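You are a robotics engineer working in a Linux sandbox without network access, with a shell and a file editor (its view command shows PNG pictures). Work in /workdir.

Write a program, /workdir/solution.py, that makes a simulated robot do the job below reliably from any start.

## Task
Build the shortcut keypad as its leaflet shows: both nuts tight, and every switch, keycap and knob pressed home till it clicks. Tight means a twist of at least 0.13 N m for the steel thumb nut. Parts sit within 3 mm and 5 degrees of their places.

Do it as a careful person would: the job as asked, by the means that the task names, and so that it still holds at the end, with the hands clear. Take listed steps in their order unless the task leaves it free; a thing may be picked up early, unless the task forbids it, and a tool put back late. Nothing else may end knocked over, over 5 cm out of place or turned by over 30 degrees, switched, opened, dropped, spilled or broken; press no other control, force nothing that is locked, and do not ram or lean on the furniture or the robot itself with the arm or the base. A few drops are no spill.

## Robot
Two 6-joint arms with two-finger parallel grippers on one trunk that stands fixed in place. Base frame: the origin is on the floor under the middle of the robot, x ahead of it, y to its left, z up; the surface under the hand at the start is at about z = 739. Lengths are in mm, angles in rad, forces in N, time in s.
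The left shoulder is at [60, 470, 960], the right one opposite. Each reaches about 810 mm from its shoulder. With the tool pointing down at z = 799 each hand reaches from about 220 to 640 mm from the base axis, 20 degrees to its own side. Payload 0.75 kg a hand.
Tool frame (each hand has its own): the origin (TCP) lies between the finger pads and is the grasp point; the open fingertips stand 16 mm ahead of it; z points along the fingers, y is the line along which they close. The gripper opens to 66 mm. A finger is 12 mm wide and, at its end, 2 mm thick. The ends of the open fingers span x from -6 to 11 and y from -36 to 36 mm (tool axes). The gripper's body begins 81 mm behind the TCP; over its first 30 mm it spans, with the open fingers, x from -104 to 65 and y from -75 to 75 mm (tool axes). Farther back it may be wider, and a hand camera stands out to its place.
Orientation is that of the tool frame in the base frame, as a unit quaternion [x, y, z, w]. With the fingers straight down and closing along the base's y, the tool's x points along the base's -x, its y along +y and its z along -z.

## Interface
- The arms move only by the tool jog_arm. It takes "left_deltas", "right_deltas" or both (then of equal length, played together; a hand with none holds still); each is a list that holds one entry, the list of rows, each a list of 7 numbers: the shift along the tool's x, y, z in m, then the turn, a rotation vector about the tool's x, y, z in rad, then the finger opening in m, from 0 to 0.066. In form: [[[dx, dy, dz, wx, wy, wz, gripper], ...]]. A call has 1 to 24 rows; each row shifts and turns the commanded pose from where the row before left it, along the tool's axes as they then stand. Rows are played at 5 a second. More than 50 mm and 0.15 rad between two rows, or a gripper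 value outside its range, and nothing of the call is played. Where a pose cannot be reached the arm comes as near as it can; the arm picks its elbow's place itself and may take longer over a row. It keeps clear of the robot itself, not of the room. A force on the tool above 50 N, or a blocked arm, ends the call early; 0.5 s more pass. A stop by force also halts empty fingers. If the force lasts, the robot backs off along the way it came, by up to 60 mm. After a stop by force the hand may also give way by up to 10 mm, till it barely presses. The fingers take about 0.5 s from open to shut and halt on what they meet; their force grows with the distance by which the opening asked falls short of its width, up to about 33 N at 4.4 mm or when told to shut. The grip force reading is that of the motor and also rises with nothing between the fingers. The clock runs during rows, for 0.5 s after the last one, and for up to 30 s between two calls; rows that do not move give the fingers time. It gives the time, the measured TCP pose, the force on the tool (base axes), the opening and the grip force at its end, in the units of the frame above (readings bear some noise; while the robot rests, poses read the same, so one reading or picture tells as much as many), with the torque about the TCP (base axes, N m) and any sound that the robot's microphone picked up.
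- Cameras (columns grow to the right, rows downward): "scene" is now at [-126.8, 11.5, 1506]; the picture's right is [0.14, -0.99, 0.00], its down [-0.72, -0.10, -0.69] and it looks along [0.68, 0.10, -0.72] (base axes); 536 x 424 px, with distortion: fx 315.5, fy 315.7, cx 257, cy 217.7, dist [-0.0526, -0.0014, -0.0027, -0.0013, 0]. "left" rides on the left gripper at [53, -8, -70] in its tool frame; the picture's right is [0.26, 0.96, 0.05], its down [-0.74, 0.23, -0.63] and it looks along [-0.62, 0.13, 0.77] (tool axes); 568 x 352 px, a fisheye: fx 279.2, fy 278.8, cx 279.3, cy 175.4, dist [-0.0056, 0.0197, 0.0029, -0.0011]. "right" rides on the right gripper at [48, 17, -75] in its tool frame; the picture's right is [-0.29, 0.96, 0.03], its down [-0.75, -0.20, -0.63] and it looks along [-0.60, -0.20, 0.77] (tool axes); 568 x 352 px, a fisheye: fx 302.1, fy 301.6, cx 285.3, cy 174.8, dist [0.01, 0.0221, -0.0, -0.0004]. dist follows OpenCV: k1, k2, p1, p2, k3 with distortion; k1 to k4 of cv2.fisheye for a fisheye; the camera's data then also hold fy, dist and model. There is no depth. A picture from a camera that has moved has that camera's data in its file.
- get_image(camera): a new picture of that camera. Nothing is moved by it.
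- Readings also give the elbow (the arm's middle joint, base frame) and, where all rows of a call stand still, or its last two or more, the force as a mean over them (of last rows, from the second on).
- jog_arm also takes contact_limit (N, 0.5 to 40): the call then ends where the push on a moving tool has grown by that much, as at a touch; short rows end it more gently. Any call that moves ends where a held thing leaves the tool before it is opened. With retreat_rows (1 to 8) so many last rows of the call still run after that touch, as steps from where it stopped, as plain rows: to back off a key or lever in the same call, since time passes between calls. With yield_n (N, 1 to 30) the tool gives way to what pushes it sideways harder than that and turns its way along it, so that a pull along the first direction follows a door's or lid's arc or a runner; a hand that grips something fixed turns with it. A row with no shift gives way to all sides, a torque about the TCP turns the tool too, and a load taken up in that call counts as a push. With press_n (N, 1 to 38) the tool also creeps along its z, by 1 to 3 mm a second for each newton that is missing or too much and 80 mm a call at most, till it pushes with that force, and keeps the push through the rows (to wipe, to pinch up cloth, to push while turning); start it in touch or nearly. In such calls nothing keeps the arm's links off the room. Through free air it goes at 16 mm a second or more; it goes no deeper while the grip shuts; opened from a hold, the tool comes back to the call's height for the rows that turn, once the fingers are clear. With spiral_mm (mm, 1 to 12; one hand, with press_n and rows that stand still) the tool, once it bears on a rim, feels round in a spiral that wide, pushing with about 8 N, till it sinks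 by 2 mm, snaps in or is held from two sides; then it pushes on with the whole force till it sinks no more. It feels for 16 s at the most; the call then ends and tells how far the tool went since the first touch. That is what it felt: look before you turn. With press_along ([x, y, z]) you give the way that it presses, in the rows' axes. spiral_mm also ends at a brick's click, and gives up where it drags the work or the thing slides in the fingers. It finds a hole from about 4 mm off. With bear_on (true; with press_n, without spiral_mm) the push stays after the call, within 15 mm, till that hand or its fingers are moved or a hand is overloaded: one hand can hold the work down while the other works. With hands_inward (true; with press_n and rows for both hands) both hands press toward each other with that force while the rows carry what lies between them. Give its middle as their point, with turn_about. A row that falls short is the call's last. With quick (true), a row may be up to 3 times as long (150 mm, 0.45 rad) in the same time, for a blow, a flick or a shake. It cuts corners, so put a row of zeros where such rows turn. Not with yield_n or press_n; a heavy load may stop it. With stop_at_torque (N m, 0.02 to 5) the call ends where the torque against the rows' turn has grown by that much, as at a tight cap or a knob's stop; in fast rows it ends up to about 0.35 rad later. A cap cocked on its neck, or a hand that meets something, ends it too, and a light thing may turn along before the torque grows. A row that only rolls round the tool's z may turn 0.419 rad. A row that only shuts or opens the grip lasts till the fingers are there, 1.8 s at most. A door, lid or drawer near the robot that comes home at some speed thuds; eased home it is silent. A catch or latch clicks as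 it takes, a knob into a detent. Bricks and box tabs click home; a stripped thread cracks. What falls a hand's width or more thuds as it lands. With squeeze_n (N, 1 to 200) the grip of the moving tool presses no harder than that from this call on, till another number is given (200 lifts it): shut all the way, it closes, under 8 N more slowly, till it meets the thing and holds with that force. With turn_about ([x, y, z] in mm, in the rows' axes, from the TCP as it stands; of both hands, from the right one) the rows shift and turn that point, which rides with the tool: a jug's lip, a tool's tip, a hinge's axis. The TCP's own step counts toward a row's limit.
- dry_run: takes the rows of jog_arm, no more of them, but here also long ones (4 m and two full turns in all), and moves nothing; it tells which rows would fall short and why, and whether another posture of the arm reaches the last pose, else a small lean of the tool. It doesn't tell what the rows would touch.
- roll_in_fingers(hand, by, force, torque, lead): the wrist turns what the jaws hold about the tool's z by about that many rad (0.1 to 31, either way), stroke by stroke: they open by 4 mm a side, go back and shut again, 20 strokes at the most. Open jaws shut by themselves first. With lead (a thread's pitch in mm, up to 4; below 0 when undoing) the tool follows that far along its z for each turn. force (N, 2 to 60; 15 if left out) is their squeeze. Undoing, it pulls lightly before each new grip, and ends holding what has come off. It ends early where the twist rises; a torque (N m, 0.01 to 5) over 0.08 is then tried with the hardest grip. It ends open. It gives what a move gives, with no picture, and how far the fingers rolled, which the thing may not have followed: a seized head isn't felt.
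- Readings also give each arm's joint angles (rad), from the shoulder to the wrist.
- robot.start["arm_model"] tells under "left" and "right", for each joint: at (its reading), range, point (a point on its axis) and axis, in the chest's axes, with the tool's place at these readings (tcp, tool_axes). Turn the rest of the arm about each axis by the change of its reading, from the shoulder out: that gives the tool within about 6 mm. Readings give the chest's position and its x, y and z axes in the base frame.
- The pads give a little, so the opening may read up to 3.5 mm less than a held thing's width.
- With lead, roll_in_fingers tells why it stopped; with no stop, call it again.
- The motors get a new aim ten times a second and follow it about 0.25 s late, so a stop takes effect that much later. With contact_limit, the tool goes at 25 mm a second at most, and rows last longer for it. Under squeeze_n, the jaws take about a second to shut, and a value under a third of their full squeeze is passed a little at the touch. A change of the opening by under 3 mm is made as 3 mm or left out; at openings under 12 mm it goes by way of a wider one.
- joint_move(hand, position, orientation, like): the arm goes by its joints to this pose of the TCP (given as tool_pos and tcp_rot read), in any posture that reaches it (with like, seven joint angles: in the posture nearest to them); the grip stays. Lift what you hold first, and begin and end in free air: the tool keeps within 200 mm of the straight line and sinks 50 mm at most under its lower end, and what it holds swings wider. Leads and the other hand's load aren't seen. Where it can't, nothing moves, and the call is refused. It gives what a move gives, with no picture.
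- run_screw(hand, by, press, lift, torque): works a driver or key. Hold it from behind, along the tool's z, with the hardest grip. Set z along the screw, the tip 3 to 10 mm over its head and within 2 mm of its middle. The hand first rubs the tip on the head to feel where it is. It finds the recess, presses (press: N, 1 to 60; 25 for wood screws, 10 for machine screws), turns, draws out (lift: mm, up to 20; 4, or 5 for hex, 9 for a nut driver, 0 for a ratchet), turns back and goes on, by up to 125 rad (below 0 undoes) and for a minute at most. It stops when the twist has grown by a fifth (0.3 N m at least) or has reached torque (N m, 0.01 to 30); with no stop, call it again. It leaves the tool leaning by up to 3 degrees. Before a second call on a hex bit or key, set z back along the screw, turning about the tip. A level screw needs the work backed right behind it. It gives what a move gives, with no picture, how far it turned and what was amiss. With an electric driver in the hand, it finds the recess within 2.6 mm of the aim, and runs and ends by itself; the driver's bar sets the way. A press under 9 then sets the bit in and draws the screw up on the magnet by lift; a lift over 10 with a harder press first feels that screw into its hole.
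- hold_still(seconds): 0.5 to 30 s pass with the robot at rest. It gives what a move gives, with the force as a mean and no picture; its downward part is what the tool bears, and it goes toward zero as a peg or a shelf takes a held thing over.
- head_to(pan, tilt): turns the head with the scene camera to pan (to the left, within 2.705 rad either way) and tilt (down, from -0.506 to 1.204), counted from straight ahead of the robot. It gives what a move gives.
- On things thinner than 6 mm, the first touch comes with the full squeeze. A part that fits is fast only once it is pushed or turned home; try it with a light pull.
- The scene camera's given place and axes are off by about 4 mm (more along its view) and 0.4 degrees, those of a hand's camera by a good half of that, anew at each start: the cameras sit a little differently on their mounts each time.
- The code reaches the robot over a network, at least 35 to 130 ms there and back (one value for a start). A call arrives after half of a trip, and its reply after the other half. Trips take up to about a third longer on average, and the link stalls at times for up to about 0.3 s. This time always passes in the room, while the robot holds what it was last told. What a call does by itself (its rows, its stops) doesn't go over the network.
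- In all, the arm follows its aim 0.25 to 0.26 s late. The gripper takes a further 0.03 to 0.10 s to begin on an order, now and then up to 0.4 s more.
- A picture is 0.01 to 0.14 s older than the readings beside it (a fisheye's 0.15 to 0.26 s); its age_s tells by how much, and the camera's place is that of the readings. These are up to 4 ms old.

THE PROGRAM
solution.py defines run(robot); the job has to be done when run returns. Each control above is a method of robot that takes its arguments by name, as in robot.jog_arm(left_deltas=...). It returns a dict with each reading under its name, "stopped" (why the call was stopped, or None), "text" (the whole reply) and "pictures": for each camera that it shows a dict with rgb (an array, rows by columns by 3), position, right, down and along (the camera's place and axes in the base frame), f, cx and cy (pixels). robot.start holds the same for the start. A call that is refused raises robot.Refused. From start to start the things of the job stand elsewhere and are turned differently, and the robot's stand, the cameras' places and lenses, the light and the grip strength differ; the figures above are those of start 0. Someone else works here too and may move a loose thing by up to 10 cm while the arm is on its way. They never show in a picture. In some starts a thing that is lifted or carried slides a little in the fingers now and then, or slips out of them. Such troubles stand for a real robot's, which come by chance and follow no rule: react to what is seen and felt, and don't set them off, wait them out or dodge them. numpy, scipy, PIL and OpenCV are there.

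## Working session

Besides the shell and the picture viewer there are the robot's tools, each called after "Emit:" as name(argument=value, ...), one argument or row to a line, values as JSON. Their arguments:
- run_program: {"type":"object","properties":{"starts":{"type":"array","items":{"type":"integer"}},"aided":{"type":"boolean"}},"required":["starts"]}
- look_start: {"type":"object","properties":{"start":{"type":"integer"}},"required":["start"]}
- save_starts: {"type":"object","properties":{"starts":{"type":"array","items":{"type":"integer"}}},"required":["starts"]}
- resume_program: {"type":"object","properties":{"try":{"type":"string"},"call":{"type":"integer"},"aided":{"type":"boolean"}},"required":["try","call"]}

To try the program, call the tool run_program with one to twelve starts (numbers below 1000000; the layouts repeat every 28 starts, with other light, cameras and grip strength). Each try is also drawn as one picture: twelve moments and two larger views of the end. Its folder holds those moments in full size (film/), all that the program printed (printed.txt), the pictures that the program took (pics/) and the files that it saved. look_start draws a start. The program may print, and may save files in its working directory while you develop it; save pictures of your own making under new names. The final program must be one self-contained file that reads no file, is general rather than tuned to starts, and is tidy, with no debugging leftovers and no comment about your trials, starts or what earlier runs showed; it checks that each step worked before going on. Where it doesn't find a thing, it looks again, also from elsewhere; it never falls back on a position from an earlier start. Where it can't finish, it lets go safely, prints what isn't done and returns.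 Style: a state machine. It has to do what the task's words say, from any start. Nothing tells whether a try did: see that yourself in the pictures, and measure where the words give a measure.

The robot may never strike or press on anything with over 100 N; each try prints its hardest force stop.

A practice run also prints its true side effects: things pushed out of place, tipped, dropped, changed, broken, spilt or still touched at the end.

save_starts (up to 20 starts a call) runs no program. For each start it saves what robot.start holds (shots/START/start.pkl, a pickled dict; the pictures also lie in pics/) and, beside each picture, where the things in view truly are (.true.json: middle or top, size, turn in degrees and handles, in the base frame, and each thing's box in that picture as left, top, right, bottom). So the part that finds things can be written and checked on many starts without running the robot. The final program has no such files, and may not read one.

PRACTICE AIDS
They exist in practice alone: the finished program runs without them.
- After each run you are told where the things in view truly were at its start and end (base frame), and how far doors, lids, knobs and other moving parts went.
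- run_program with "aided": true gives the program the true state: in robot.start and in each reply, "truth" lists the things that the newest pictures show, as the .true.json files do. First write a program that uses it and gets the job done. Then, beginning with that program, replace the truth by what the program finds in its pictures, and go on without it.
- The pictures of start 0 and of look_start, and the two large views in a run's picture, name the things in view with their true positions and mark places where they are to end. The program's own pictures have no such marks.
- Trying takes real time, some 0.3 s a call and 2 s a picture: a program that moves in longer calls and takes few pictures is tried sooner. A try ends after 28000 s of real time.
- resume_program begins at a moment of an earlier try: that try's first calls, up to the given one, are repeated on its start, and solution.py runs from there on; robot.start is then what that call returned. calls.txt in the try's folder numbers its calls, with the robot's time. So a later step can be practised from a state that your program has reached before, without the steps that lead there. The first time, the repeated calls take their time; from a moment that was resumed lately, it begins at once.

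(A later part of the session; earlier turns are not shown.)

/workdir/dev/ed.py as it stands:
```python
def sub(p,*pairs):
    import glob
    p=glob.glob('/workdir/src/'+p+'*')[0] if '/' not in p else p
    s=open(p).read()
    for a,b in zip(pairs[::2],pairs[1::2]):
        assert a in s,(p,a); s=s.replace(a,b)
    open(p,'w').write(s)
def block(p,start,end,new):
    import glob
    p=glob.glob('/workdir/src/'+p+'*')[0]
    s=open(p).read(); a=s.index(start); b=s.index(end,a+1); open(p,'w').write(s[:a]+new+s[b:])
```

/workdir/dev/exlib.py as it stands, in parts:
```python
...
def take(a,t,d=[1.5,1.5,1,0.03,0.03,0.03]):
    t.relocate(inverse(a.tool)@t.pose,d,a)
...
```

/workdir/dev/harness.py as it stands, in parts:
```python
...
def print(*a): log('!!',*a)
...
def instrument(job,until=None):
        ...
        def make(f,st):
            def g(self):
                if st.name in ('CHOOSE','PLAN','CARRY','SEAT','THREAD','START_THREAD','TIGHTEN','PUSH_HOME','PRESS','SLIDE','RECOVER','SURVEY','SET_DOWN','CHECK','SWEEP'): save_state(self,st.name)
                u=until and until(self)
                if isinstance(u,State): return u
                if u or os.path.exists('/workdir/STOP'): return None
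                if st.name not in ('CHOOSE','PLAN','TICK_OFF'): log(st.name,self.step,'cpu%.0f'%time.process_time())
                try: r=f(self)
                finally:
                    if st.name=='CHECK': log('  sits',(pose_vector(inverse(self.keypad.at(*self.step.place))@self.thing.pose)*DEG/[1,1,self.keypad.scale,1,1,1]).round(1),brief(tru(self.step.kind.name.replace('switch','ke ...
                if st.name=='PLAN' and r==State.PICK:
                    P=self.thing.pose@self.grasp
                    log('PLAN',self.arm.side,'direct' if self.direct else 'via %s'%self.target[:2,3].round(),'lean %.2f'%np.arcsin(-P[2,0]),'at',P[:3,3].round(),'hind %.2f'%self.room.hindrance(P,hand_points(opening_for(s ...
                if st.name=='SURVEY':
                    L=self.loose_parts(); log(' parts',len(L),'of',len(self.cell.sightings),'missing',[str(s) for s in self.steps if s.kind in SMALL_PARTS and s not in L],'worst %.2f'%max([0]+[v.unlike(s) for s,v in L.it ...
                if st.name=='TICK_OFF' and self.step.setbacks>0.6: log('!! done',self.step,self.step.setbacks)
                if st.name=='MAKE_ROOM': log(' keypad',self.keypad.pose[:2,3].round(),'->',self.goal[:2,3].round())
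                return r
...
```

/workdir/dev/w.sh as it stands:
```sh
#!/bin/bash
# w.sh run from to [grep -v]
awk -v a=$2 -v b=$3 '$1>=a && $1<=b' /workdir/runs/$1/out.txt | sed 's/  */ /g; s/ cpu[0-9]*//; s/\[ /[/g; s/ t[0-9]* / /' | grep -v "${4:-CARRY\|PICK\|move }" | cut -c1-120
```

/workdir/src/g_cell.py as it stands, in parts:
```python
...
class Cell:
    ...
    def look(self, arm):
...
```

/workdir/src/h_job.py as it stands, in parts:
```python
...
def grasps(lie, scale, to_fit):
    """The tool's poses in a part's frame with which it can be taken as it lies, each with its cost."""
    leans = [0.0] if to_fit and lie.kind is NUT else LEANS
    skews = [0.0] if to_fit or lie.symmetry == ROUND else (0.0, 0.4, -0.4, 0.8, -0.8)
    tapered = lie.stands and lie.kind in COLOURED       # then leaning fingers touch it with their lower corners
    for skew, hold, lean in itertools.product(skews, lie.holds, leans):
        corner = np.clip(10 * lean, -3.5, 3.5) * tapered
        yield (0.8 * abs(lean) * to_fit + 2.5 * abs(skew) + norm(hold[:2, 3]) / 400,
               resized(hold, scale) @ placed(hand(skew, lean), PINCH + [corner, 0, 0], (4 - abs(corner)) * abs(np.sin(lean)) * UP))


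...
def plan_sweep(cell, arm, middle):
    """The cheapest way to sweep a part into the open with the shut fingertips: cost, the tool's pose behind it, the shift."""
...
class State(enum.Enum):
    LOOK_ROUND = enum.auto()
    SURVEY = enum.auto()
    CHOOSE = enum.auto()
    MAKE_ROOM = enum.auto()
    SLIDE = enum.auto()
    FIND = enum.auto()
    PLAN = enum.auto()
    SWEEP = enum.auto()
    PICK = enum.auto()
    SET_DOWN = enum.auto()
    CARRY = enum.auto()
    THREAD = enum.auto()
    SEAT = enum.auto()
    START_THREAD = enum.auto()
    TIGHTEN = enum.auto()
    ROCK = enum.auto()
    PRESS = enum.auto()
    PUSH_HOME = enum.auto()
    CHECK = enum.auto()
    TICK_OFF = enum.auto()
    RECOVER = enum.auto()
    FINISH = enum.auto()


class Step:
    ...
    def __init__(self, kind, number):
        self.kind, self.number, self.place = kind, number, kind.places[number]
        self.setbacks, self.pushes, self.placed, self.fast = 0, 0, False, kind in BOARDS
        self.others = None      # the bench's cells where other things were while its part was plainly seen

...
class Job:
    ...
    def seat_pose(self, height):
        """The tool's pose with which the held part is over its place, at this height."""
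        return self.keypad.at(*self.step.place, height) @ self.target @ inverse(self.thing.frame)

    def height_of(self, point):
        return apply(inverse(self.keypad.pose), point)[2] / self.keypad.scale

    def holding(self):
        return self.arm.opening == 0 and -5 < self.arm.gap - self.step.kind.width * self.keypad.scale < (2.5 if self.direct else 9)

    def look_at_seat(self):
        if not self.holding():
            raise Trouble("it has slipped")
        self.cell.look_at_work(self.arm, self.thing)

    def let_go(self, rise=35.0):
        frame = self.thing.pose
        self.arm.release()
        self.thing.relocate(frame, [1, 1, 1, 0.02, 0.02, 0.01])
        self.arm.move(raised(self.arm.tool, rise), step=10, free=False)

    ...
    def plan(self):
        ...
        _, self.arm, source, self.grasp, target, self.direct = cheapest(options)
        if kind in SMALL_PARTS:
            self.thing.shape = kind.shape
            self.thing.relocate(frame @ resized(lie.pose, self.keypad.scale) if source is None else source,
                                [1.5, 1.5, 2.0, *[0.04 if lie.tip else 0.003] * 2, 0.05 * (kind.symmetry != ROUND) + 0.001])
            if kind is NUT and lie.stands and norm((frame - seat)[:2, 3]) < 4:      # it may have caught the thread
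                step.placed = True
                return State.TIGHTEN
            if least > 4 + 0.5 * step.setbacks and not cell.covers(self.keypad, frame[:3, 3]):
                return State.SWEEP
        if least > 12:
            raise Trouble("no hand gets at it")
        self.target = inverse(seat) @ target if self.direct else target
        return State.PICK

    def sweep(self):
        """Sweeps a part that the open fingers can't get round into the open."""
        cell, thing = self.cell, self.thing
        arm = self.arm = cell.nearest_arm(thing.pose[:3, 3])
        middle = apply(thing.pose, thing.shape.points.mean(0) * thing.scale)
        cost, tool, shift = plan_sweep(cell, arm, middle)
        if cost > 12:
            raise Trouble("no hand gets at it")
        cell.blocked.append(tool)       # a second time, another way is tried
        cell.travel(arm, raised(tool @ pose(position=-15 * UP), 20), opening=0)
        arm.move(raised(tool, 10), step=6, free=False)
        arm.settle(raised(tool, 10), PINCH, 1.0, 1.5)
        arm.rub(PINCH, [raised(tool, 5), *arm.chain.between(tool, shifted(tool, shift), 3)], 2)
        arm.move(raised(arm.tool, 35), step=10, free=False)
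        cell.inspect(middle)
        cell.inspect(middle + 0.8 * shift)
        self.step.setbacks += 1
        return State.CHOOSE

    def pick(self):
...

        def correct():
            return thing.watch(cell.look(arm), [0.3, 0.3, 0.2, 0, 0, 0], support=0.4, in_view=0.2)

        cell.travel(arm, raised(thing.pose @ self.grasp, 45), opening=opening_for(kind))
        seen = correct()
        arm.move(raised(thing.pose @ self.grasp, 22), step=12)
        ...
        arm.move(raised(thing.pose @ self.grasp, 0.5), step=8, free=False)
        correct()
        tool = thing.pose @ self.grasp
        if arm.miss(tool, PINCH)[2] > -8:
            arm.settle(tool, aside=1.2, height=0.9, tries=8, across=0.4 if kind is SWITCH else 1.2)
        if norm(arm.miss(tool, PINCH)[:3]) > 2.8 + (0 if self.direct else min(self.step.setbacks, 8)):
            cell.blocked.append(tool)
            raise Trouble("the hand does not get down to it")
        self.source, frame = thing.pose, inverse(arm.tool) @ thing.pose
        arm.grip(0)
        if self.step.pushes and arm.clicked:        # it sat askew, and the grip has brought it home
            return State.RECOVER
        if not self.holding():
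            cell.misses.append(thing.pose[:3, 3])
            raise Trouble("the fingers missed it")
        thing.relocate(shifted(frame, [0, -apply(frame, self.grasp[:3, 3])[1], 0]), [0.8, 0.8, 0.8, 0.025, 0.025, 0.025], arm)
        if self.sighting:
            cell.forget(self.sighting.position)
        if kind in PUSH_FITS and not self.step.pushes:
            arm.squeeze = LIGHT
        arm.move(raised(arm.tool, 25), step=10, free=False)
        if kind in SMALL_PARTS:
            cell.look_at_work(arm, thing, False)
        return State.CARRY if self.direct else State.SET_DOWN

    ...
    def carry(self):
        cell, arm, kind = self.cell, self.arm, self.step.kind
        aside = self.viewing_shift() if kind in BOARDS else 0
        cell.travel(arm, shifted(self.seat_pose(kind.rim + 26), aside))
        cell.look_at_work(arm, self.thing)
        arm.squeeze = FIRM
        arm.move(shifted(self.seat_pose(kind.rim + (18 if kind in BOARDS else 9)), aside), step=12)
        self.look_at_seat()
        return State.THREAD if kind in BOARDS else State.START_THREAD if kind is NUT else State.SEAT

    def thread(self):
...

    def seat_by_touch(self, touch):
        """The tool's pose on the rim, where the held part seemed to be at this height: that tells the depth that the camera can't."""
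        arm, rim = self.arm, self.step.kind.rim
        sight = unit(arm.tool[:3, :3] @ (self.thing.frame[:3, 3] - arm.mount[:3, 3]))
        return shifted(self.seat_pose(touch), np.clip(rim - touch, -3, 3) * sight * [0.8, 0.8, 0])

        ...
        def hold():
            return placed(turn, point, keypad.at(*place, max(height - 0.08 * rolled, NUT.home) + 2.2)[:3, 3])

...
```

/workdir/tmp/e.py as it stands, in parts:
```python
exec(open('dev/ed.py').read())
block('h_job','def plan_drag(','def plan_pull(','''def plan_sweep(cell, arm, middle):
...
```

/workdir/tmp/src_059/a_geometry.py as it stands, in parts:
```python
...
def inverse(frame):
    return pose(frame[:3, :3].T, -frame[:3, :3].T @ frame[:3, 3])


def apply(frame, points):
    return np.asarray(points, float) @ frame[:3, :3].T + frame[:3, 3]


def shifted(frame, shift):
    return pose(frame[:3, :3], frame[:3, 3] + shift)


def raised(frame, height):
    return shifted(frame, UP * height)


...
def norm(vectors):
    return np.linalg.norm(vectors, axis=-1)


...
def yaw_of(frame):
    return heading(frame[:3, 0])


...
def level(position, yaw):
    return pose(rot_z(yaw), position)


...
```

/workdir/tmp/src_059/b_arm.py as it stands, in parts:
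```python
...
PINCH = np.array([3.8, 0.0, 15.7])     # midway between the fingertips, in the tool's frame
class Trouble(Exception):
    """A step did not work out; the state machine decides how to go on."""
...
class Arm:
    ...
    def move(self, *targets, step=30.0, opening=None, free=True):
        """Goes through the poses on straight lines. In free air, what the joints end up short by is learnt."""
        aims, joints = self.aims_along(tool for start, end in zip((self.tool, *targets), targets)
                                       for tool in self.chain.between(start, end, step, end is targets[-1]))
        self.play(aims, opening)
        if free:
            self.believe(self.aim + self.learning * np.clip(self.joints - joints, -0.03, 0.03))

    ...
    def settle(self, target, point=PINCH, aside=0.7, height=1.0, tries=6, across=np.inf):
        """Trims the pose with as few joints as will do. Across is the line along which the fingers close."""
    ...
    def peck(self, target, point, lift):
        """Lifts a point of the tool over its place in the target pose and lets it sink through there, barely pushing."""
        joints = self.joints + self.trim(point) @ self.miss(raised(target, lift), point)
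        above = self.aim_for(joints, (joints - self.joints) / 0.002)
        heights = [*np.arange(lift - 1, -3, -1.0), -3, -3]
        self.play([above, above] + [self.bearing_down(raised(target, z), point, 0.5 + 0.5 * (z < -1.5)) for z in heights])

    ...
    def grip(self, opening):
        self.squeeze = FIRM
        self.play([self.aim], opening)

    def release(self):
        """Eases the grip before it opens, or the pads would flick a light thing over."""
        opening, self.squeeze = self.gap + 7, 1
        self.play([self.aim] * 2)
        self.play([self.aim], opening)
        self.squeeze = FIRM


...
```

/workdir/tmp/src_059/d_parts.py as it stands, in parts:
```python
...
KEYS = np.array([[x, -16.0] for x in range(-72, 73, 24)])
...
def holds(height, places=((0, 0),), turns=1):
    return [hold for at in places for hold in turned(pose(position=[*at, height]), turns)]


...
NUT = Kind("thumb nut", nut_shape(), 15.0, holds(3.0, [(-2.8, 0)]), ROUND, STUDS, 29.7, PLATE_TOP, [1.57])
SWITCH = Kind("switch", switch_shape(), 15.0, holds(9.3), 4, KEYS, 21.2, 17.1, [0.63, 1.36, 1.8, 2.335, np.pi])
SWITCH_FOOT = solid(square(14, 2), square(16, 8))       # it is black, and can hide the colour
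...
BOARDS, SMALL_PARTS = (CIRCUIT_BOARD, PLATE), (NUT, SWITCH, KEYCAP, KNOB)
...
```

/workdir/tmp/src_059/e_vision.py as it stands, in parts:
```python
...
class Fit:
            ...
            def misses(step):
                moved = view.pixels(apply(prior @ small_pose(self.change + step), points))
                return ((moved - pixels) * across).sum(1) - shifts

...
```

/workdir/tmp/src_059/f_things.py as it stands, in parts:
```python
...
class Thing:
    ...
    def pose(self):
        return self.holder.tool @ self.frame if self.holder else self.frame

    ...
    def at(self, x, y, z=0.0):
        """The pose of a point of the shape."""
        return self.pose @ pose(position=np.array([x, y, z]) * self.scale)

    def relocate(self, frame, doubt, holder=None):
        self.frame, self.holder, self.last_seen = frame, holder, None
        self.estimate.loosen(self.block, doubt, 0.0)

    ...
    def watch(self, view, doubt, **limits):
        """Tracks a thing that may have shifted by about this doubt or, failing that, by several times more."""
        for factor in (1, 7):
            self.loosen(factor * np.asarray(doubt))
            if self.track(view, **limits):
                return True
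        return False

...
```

```bash
cd /workdir && python3 - <<'E'
exec(open('dev/ed.py').read())
sub('d_parts','''15.0, holds(9.3), 4, KEYS''','''15.0, holds(4.0) + holds(9.3), 4, KEYS''')
sub('h_job','''        yield (0.8 * abs(lean) * to_fit + 2.5 * abs(skew) + norm(hold[:2, 3]) / 400,''',
'''        yield (0.8 * abs(lean) * to_fit + 2.5 * abs(skew) + norm(hold[:2, 3]) / 400 + (hold - lie.holds[0])[2, 3] / 10,''',
'''    THREAD = enum.auto()
    SEAT''','''    THREAD = enum.auto()
    REGRIP = enum.auto()
    SEAT''','''        self.setbacks, self.pushes, self.placed, self.fast = 0, 0, False, kind in BOARDS
''','''        self.setbacks = self.pushes = self.sweeps = 0
        self.placed, self.fast = False, kind in BOARDS
''','least > 4 + 0.5 * step.setbacks and','least > 4 + 1.5 * step.sweeps and',
'''        cost, tool, shift = plan_sweep(cell, arm, middle)
''','''        cost, tool, shift = plan_sweep(cell, arm, middle)
        self.step.sweeps += 1
''','''        self.source, frame = thing.pose, inverse(arm.tool) @ thing.pose
        arm.grip(0)
        if self.step.pushes and arm.clicked:        # it sat askew, and the grip has brought it home
            return State.RECOVER
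        if not self.holding():
            cell.misses.append(thing.pose[:3, 3])
            raise Trouble("the fingers missed it")
        thing.relocate(shifted(frame, [0, -apply(frame, self.grasp[:3, 3])[1], 0]), [0.8, 0.8, 0.8, 0.025, 0.025, 0.025], arm)
        if self.sighting:
''','''        self.source = thing.pose
        self.take()
        if self.step.pushes and arm.clicked:        # it sat askew, and the grip has brought it home
            return State.RECOVER
        if self.sighting:
''','''    def let_go(self, rise=35.0):''','''    def take(self):
        arm, thing = self.arm, self.thing
        frame = inverse(arm.tool) @ thing.pose
        arm.grip(0)
        if not self.holding():
            self.cell.misses.append(thing.pose[:3, 3])
            raise Trouble("the fingers missed it")
        thing.relocate(shifted(frame, [0, -apply(frame, self.grasp[:3, 3])[1], 0]), [0.8, 0.8, 0.8, 0.025, 0.025, 0.025], arm)

    def let_go(self, rise=35.0):''','''        return State.THREAD if kind in BOARDS else State.START_THREAD if kind is NUT else State.SEAT
''','''        return State.THREAD if kind in BOARDS else {NUT: State.START_THREAD, SWITCH: State.REGRIP}.get(kind, State.SEAT)
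''','''    def seat_by_touch(self, touch):''','''    def regrip(self):
        """A switch is carried deep in the fingers. To be fitted, it is stood on a corner of its hole and taken higher up."""
        arm, keypad, thing = self.arm, self.keypad, self.thing
        point, bias = thing.frame[:3, 3], np.zeros(3)

        def on_corner():
            return shifted(self.seat_pose(SWITCH.rim), keypad.pose[:3, :3] @ [3, 3, 0])

        for _ in range(4):
            arm.peck(shifted(on_corner(), bias), point, 5)
            self.look_at_seat()
            miss = arm.miss(on_corner(), point)[:2]
            if norm(miss) < 1.6:
                break
            bias[:2] += 0.5 * miss
        frame = level(np.r_[thing.pose[:2, 3], keypad.at(0, 0, SWITCH.rim)[2, 3]], yaw_of(thing.pose))
        tool = frame @ raised(self.grasp, SWITCH.holds[-1][2, 3] * keypad.scale - lowest_tip(self.grasp))
        arm.release()
        thing.relocate(frame, [0.7, 0.7, 0.2, 0.01, 0.01, 0.02])
        arm.move(tool, step=3, free=False)
        arm.settle(tool, aside=1.2, height=0.7, across=0.6)
        self.take()
        self.look_at_seat()
        return State.SEAT

    def seat_by_touch(self, touch):''')
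E
sed -n 1,124p src/f_things.py
```

```text
# ---------------------------------------------------------------- things

class Thing:
    """A rigid thing whose pose is estimated: in the base frame or, while a hand holds it, in that tool's frame."""

    MODEL_ERROR = np.array([0.08, 0.08, 0.2, 0.002, 0.002, 0.001])

    def __init__(self, shape, frame, estimate, doubt, holder=None, of_kit=True):
        self.shape, self.frame, self.estimate, self.holder, self.of_kit = shape, frame, estimate, holder, of_kit
        self.block = estimate.add(self, doubt)
        self.lead, self.last_seen = 0.0, None

    def correct(self, change):
        self.frame = self.frame @ small_pose(change)

    @property
    def pose(self):
        return self.holder.tool @ self.frame if self.holder else self.frame

    @property
    def scale(self):
        return self.estimate.scale if self.of_kit else 1.0

    def at(self, x, y, z=0.0):
        """The pose of a point of the shape."""
        return self.pose @ pose(position=np.array([x, y, z]) * self.scale)

    def relocate(self, frame, doubt, holder=None):
        self.frame, self.holder, self.last_seen = frame, holder, None
        self.estimate.loosen(self.block, doubt, 0.0)

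    def loosen(self, doubt):
        self.estimate.loosen(self.block, doubt)

    def in_camera(self, view):
        """The pose in the camera's frame, in the units of the shape."""
        return resized(inverse(view.arm.mount if self.holder else view.camera) @ self.frame, 1 / self.scale)

    def sensitivity(self, view):
        """How that pose changes with the estimate."""
        arm, estimate, seen = view.arm, self.estimate, self.in_camera(view)
        turn, place = seen[:3, :3].T, seen[:3, 3]
        by_camera = -np.block([[turn / self.scale, turn @ np.cross(place, np.eye(3))], [np.zeros((3, 3)), turn]])
        jacobian = np.zeros((6, len(estimate.covariance)))
        jacobian[:, self.block] = np.diag([1 / self.scale] * 3 + [1] * 3)
        jacobian[:3, estimate.block[0]] = -turn @ place * self.of_kit
        jacobian[:, arm.block[arm.MOUNT]] = by_camera
        if not self.holder:
            tool, motion = arm.true_forward(view.joints)
            camera = tool @ arm.mount
            motion[:3] += np.cross(motion[3:].T, camera[:3, 3] - tool[:3, 3]).T
            by_joints = by_camera @ np.kron(np.eye(2), camera[:3, :3].T) @ motion
            jacobian[:, arm.block[:18]] = np.hstack([by_joints, by_joints * arm.levers(view.joints), by_joints])
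        return jacobian

    def fit(self, view):
        """Looks for the thing as far round its expected place as the doubt about it goes."""
        expected = self.in_camera(view)
        prior, eye = self.estimate.spread(self.sensitivity(view)) + np.diag(self.MODEL_ERROR ** 2), inverse(expected)[:3, 3]
        doubt, distance, extent = np.sqrt(np.diag(prior)), norm(eye), norm(self.shape.points[:, :2]).max()
        blur = (1.5 if extent < 20 else 0.5) * distance / view.lens["f"]        # it alters a thing's size
        prior[:3, :3] += np.outer(eye, eye) * (blur / extent) ** 2
        cell, starts = max(distance / view.lens["f"], extent / 140, doubt[0] / 18), [expected]
        if view.share_shown(expected, self.shape.points) > min(0.2, norm(doubt[:3]) / 50):
            yaws = spaced(min(3 * doubt[5], 0.8), 2.5 * cell / extent)
            sizes = 1 + spaced(min(2 * doubt[2] / distance, 0.15), 4 * cell / extent)
            starts.append(search(view, self.shape, expected, min(2 + 3 * norm(doubt[:3]), 130), cell, yaws, sizes)[1])
        reaches = (9, 6, 4, 3, 2, 2) if doubt[3:5].max() > 0.015 else (4, 3, 2, 2)
        fit = max((Fit(view, self.shape, start, expected, prior, reaches) for start in starts), key=lambda fit: fit.support)
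        fit.prior, fit.surprise = prior, np.sqrt(fit.change @ np.linalg.solve(prior, fit.change))
        return fit

    def accept(self, view, fit):
        self.estimate.update(self.sensitivity(view), lambda: pose_vector(inverse(self.in_camera(view)) @ fit.pose),
                             fit.prior, fit.covariance)
        self.last_seen = fit.pose, fit.support

    def track(self, view, support=0.45, in_view=0.25):
        """Takes the picture in if it shows the thing plainly, about where it is expected."""
        fit = self.fit(view)
        seen = fit.support > support and fit.in_view > in_view and fit.surprise < 6
        if seen:
            self.accept(view, fit)
        return seen

    def watch(self, view, doubt, **limits):
        """Tracks a thing that may have shifted by about this doubt or, failing that, by several times more."""
        for factor in (1, 7):
            self.loosen(factor * np.asarray(doubt))
            if self.track(view, **limits):
                return True
        return False

    def watch_for_slip(self, view, doubt):
        """A held part is measured anew only if it has plainly moved, as the edges behind it can mislead."""
        seen, support = self.last_seen
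        unmoved = Fit(view, self.shape, seen, seen, np.diag(self.MODEL_ERROR ** 2) / 100, (2,)).support
        if unmoved < 0.45 * support:
            self.watch(view, doubt, support=max(0.4, 2 * unmoved), in_view=0.15)

    def seek(self, view, guesses, doubt):
        """Tracks a thing afresh, from the likeliest of these poses."""
        def merit(guess):
            self.relocate(guess, doubt)
            fit = self.fit(view)
            return fit.support * min(fit.in_view, 0.5)

        self.relocate(max(guesses, key=merit), doubt)
        return self.track(view, 0.48, 0.4)

    def turn_round(self):
        self.frame, self.lead = self.frame @ pose(rot_z(np.pi)), -self.lead
        self.estimate.loosen(self.block[[0, 1, 3, 4]], 0.0, -1.0)

    def face_likelier_way(self, view):
        """Adds up, picture by picture, by how much the thing matches better than it would after a half turn."""
        for _ in range(2):
            fit = self.fit(view)
            self.lead += fit.support * fit.in_view
            self.turn_round()
        if self.lead < 0:
            self.turn_round()
```

```bash
cd /workdir && python3 - <<'E'
exec(open('dev/ed.py').read())
block('h_job','    def regrip(self):','    def seat_by_touch(','''    def regrip(self):
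        """A switch is carried deep in the fingers. To be fitted, it is stood on a corner of its hole and taken higher up."""
        arm, keypad, thing = self.arm, self.keypad, self.thing
        point, corner, bias = thing.frame[:3, 3], keypad.pose[:3, :3] @ [3, 3, 0], np.zeros(3)
        for _ in range(4):
            arm.peck(shifted(self.seat_pose(SWITCH.rim), corner + bias), point, 5)
            self.look_at_seat()
            miss = arm.miss(shifted(self.seat_by_touch(self.height_of(thing.pose[:3, 3])), corner), point)[:2]
            if norm(miss) < 1.7:
                break
            bias[:2] += 0.6 * miss
        frame = level([*thing.pose[:2, 3], keypad.at(0, 0, SWITCH.rim)[2, 3]], yaw_of(thing.pose))
        arm.release()
        thing.relocate(frame, [1, 1, 0.3, 0.01, 0.01, 0.02])
        lowest = apply(self.grasp, PINCH)[2] - 4 * abs(self.grasp[2, 0])
        self.grasp = raised(self.grasp, SWITCH.holds[-1][2, 3] * keypad.scale - lowest)
        arm.move(thing.pose @ self.grasp, step=3, free=False)
        if not self.sees_part():
            raise Trouble("it did not stay upright")
        arm.settle(thing.pose @ self.grasp, aside=1.2, height=0.8, across=0.7)
        self.take()
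        self.look_at_seat()
        return State.SEAT

''')
sub('h_job','''
        def correct():
            return thing.watch(cell.look(arm), [0.3, 0.3, 0.2, 0, 0, 0], support=0.4, in_view=0.2)

''','','correct()','self.sees_part()','''    def take(self):''','''    def sees_part(self):
        """Looks whether the loose part is where it should be, and notes its place more nearly."""
        return self.thing.watch(self.cell.look(self.arm), [0.3, 0.3, 0.2, 0, 0, 0], support=0.4, in_view=0.2)

    def take(self):''')
E
sed -i "s/'CHOOSE','PLAN','CARRY','SEAT'/'CHOOSE','PLAN','CARRY','REGRIP','SEAT'/" dev/harness.py; bash dev/w.sh 059_start124 455 600 "move \|FIND" | cut -c1-110; for s in 86 87 88 89 91 93 70 71; do echo $s $(grep -m1 "FIND switch 1" <(awk '/TIGHTEN thumb nut 2/{f=1} f' runs/059_start$s/out.txt) | cut -c1-30) $(ls runs/059_start$s/dbg | grep -c .); done
```

```text
455 inspect thumb nut 0.80 tip0.0 [389.1 -322.4 1. ] col1 0.17
455 PLAN right direct lean -0.00 at [390. -322. 750.] hind 0.00
455 PICK thumb nut 2
465 gap 13.6
467 at [58.1 264.5 26.4 1.3 0.4 -153.3] | steel thu 391 -322 z23 yaw5 tilt0
467 CARRY thumb nut 2
470 at [0.5 -2.3 57.8 -0.2 0.3 0.3] | steel thu 425 -52 z53 yaw159 tilt2
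472 at [-1.7 0.1 40.7 0.1 0.3 0.1] | steel thu 427 -54 z38 yaw158 tilt1
472 START_THREAD thumb nut 2
475 fit part s0.24 v0.58 m0.9 [-0.8 0.4 1.7 -0.5 0.4 -0. ]
475 at [2.7 -0.3 31.9 0.9 0.6 -0. ] | steel thu 421 -54 z28 yaw116 tilt2
476 >> stopped in row 4 (right hand): the held thing left the tool; the commanded pose is now the measured one
476 !! thumb nut 2: the right arm was stopped: stopped in row 4 (right hand): the held thing left the tool; th
476 RECOVER thumb nut 2
485 fit keypad s0.50 v0.81 m3.5 [1.5 -2.3 0.1 -0.1 -0. -0.7]
485 CHECK thumb nut 2
490 fit keypad s0.67 v0.74 m4.3 [1.3 -2.4 0.2 -0.1 0. -1.1]
490 sits [0.2 -0.5 29.1 -1.2 0.3 -0. ] | steel thu 418 -56 z27 yaw107 tilt0
490 TIGHTEN thumb nut 2
496 press 14 [0.1 0.5 29.2 -1.1 -0.7 89.9] [-0.1, 0.6, 15.3]
535 unsettled [0.05 -0.29 -1.19 0. ]
548 unsettled [0.17 0.85 0.78 0. ]
581 twist q-0.90 0.188 gap 12.2
582 twist q-0.70 0.249 gap 7.6
582 !! thumb nut 2: the fingers have come off it
582 RECOVER thumb nut 2
590 CHECK thumb nut 2
595 sits [0.1 -0.4 25.1 -1.4 -0.6 0.1] | steel thu 421 -56 z23 yaw-53 tilt0
595 !! done thumb nut 2 2.5
86 725 t1252 FIND switch 1 cpu371 175
87 595 t962 FIND switch 1 cpu93 150
88 615 t967 FIND switch 1 cpu97 151
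89 754 t1258 FIND switch 1 cpu311 168
91 539 t836 FIND switch 1 cpu87 136
93 496 t810 FIND switch 1 cpu94 160
70 665 t1065 FIND switch 1 cpu130 153
71 594 t958 FIND switch 1 cpu112 138
```

```bash
cd /workdir && python3 - <<'E'
import glob,re
for f in sorted(glob.glob('runs/059*/out.txt')):
    s=open(f).read(); sc=float(re.findall(r'scale (\S+)',s)[-1]); out=''
    for l in s.split('\n'):
        w=l.split()
        if len(w)>2 and w[2]=='TIGHTEN': out+='\n   '
        if len(w)>2 and w[2]=='twist': out+=' %.2f/%.1f'%(float(w[4]),float(w[6])-15*sc)
    print(f[9:-8],out)
E
```

```text
start124 
    0.14/-0.3 0.26/-0.7 0.16/-1.1
    0.18/-0.3 0.17/-0.3 0.15/-0.7 0.25/-0.3 0.11/-0.3 0.11/-0.5 0.28/-0.5
    0.19/-1.7 0.25/-6.3
start70 
    0.10/-0.1 0.16/-0.4 0.20/-0.4 0.19/-0.1 0.20/-0.8 0.23/-0.8
    0.11/-0.8 0.10/-0.8 0.13/-0.8 0.14/-0.8 0.20/-0.8 0.21/-0.8 0.28/-0.8
start71 
    0.17/-0.2 0.13/-0.4 0.23/-0.7 0.27/-0.7
    0.20/-0.6 0.35/-0.6 0.41/-0.6
start72 
    0.29/-0.3 0.30/-0.7
    0.33/-0.3 0.36/-0.7
start86  0.11/-0.4
    0.31/-0.4 0.30/-0.4
    0.12/-0.4 0.23/-0.8 0.32/-0.8 0.35/-0.8
start87 
    0.20/-0.7 0.11/-2.8
    0.34/-0.5 0.23/-0.2 0.12/-0.4 0.31/-0.5
    0.12/-0.5 0.11/-0.5 0.14/-0.7 0.11/-0.7 0.16/-0.7 0.16/-0.7 0.12/-0.5 0.15/-0.2 0.17/-0.5 0.32/-0.7 0.30/-0.2
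start88 
    0.16/-0.7 0.20/-0.3 0.19/-0.3 0.18/-0.7 0.23/-0.3
    0.23/-0.7 0.24/-0.3 0.11/-0.3 0.17/-0.7
start89 
    0.14/-0.5 0.19/-0.7 0.20/-0.7 0.20/-0.7 0.22/-0.7
    0.21/-0.7 0.20/-0.8 0.17/-0.8 0.22/-0.8 0.22/-0.7
start91 
    0.15/-0.4 0.17/-0.4 0.23/-0.4 0.28/-0.4
    0.13/-0.7 0.10/-0.7 0.17/-0.7 0.19/-0.7 0.20/-0.7 0.24/-0.7
start93 
    0.28/-0.7 0.31/-0.7
    0.10/-0.3 0.22/-0.7 0.28/-0.7 0.31/-0.7
```

```bash
cd /workdir && ls src dev | head -100 && wc -l src/*.py && tail -30 dev/harness.py && cat dev/ex22.py && cat dev/mk.sh && cat dev/full.py
```

```text
dev:
al.py
al2.py
an_true.py
biasfit.py
cal.py
cal13.py
cal2.py
calls.py
cases.py
clr.py
cls.py
col.py
col2.py
col3.py
cs.py
drops.py
ed.py
er.py
ex1.py
ex10.py
ex11.py
ex12.py
ex13.py
ex2.py
ex20.py
ex21.py
ex22.py
ex3.py
ex4.py
ex5.py
ex6.py
ex7.py
ex8.py
ex9.py
ex_base.py
exlib.py
fitdims.py
fric.py
full.py
geo.py
gp.py
harness.py
ih.py
insp.py
jumps.py
kc.py
kin.py
lag.py
lf.py
lib.py
mk.sh
mkcases_survey.py
mon.sh
mont.py
o.sh
off.py
one.py
plot.py
pr.py
ps.py
rec.py
rp.py
sd.py
shapes0.py
show.py
slides.py
smoke.py
st.py
stack.py
ste.py
stress.py
sv.py
svt.py
sw.py
t_head.py
tm.py
to.py
tr.py
tw.py
tw2.py
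util.py
vis0.py
w.sh
where.py
zb.py
zb2.py
ze.py
zm.py

src:
a_geometry.py
b_arm.py
c_shapes.py
d_parts.py
e_vision.py
e_vision2.py
f_things.py
f_world.py
g_cell.py
   133 src/a_geometry.py
   363 src/b_arm.py
    98 src/c_shapes.py
   142 src/d_parts.py
   194 src/e_vision.py
    41 src/e_vision2.py
   124 src/f_things.py
   276 src/f_world.py
   233 src/g_cell.py
   725 src/h_job.py
  2329 total
                u=until and until(self)
                if isinstance(u,State): return u
                if u or os.path.exists('/workdir/STOP'): return None
                if st.name not in ('CHOOSE','PLAN','TICK_OFF'): log(st.name,self.step,'cpu%.0f'%time.process_time())
                try: r=f(self)
                finally:
                    if st.name=='CHECK': log('  sits',(pose_vector(inverse(self.keypad.at(*self.step.place))@self.thing.pose)*DEG/[1,1,self.keypad.scale,1,1,1]).round(1),brief(tru(self.step.kind.name.replace('switch','key switch') if self.step.kind is SWITCH else self.step.kind.name,self.thing.pose[:3,3])))
                if st.name=='PLAN' and r==State.PICK:
                    P=self.thing.pose@self.grasp
                    log('PLAN',self.arm.side,'direct' if self.direct else 'via %s'%self.target[:2,3].round(),'lean %.2f'%np.arcsin(-P[2,0]),'at',P[:3,3].round(),'hind %.2f'%self.room.hindrance(P,hand_points(opening_for(self.step.kind))))
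                if st.name=='SURVEY':
                    L=self.loose_parts(); log(' parts',len(L),'of',len(self.cell.sightings),'missing',[str(s) for s in self.steps if s.kind in SMALL_PARTS and s not in L],'worst %.2f'%max([0]+[v.unlike(s) for s,v in L.items()]),'scale %.3f'%self.keypad.scale)
                if st.name=='TICK_OFF' and self.step.setbacks>0.6: log('!! done',self.step,self.step.setbacks)
                if st.name=='MAKE_ROOM': log(' keypad',self.keypad.pose[:2,3].round(),'->',self.goal[:2,3].round())
                return r
            return g
        setattr(Job,st.name.lower(),make(getattr(Job,st.name.lower()),st))
def drive(job,until=None):
    instrument(job,until)
    try: job.run()
    except Exception: log('!! CRASH',traceback.format_exc())
    log('END')
def resume(robot,run,call,tag='*'):
    robot=begin(robot); job=load_state(run,call,tag)
    for a in job.cell.arms: c=a.clicked; a.note(robot.start); a.clicked=c
    return job
Arm.clicked=False
Thing.last_seen=None; Step.pushes=0
Step.others=None
Arm.squeeze=200
Z=5.0; LIGHT=2
for lie in SWITCH.lies[:1]: lie.holds=holds(Z)
def until(j):
    if j.state in (State.CARRY,State.SET_DOWN):
        a=j.arm; A=j.cell.cruising(a,a.tool); 
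        for i in range(30):
            try: a.move(pose(A[:3,:3],[400,(200,100)[i%2],A[2,3]]),step=8)
            except Trouble as e: log('DROP'); break
            t=tru('blue key s'); log(' in hand',apply(inverse(a.tool),np.array(t['centre'])).round(),t['tilt'],a.gap)
        a.play([a.aim]*10); log('hand',a.tool[:3,3].round(),brief(tru('blue key s')))
        return True
def run(robot):
    j=resume(robot,'056_start65',499,'PLAN'); drive(j,until)
#!/bin/bash
cd /workdir; cat src/*.py dev/rec.py dev/harness.py "$@" > solution.py; python3 -m py_compile solution.py


SKIPPED=[]
def until(j):
    if j.state is State.CHOOSE and j.step.setbacks>=j.PATIENCE and j.step in j.steps:
        if j.step.kind in BOARDS or len(SKIPPED)>=3: return True
        SKIPPED.append(j.step); log('!! SKIP',j.step); j.steps.remove(j.step)
        if j.step.kind is SWITCH: j.steps=[s for s in j.steps if not (s.kind is KEYCAP and s.number==j.step.number)]
        j.step=j.steps[0] if j.steps else j.step
        return State.CHOOSE
def run(robot):
    drive(Job(begin(robot)), until)
```

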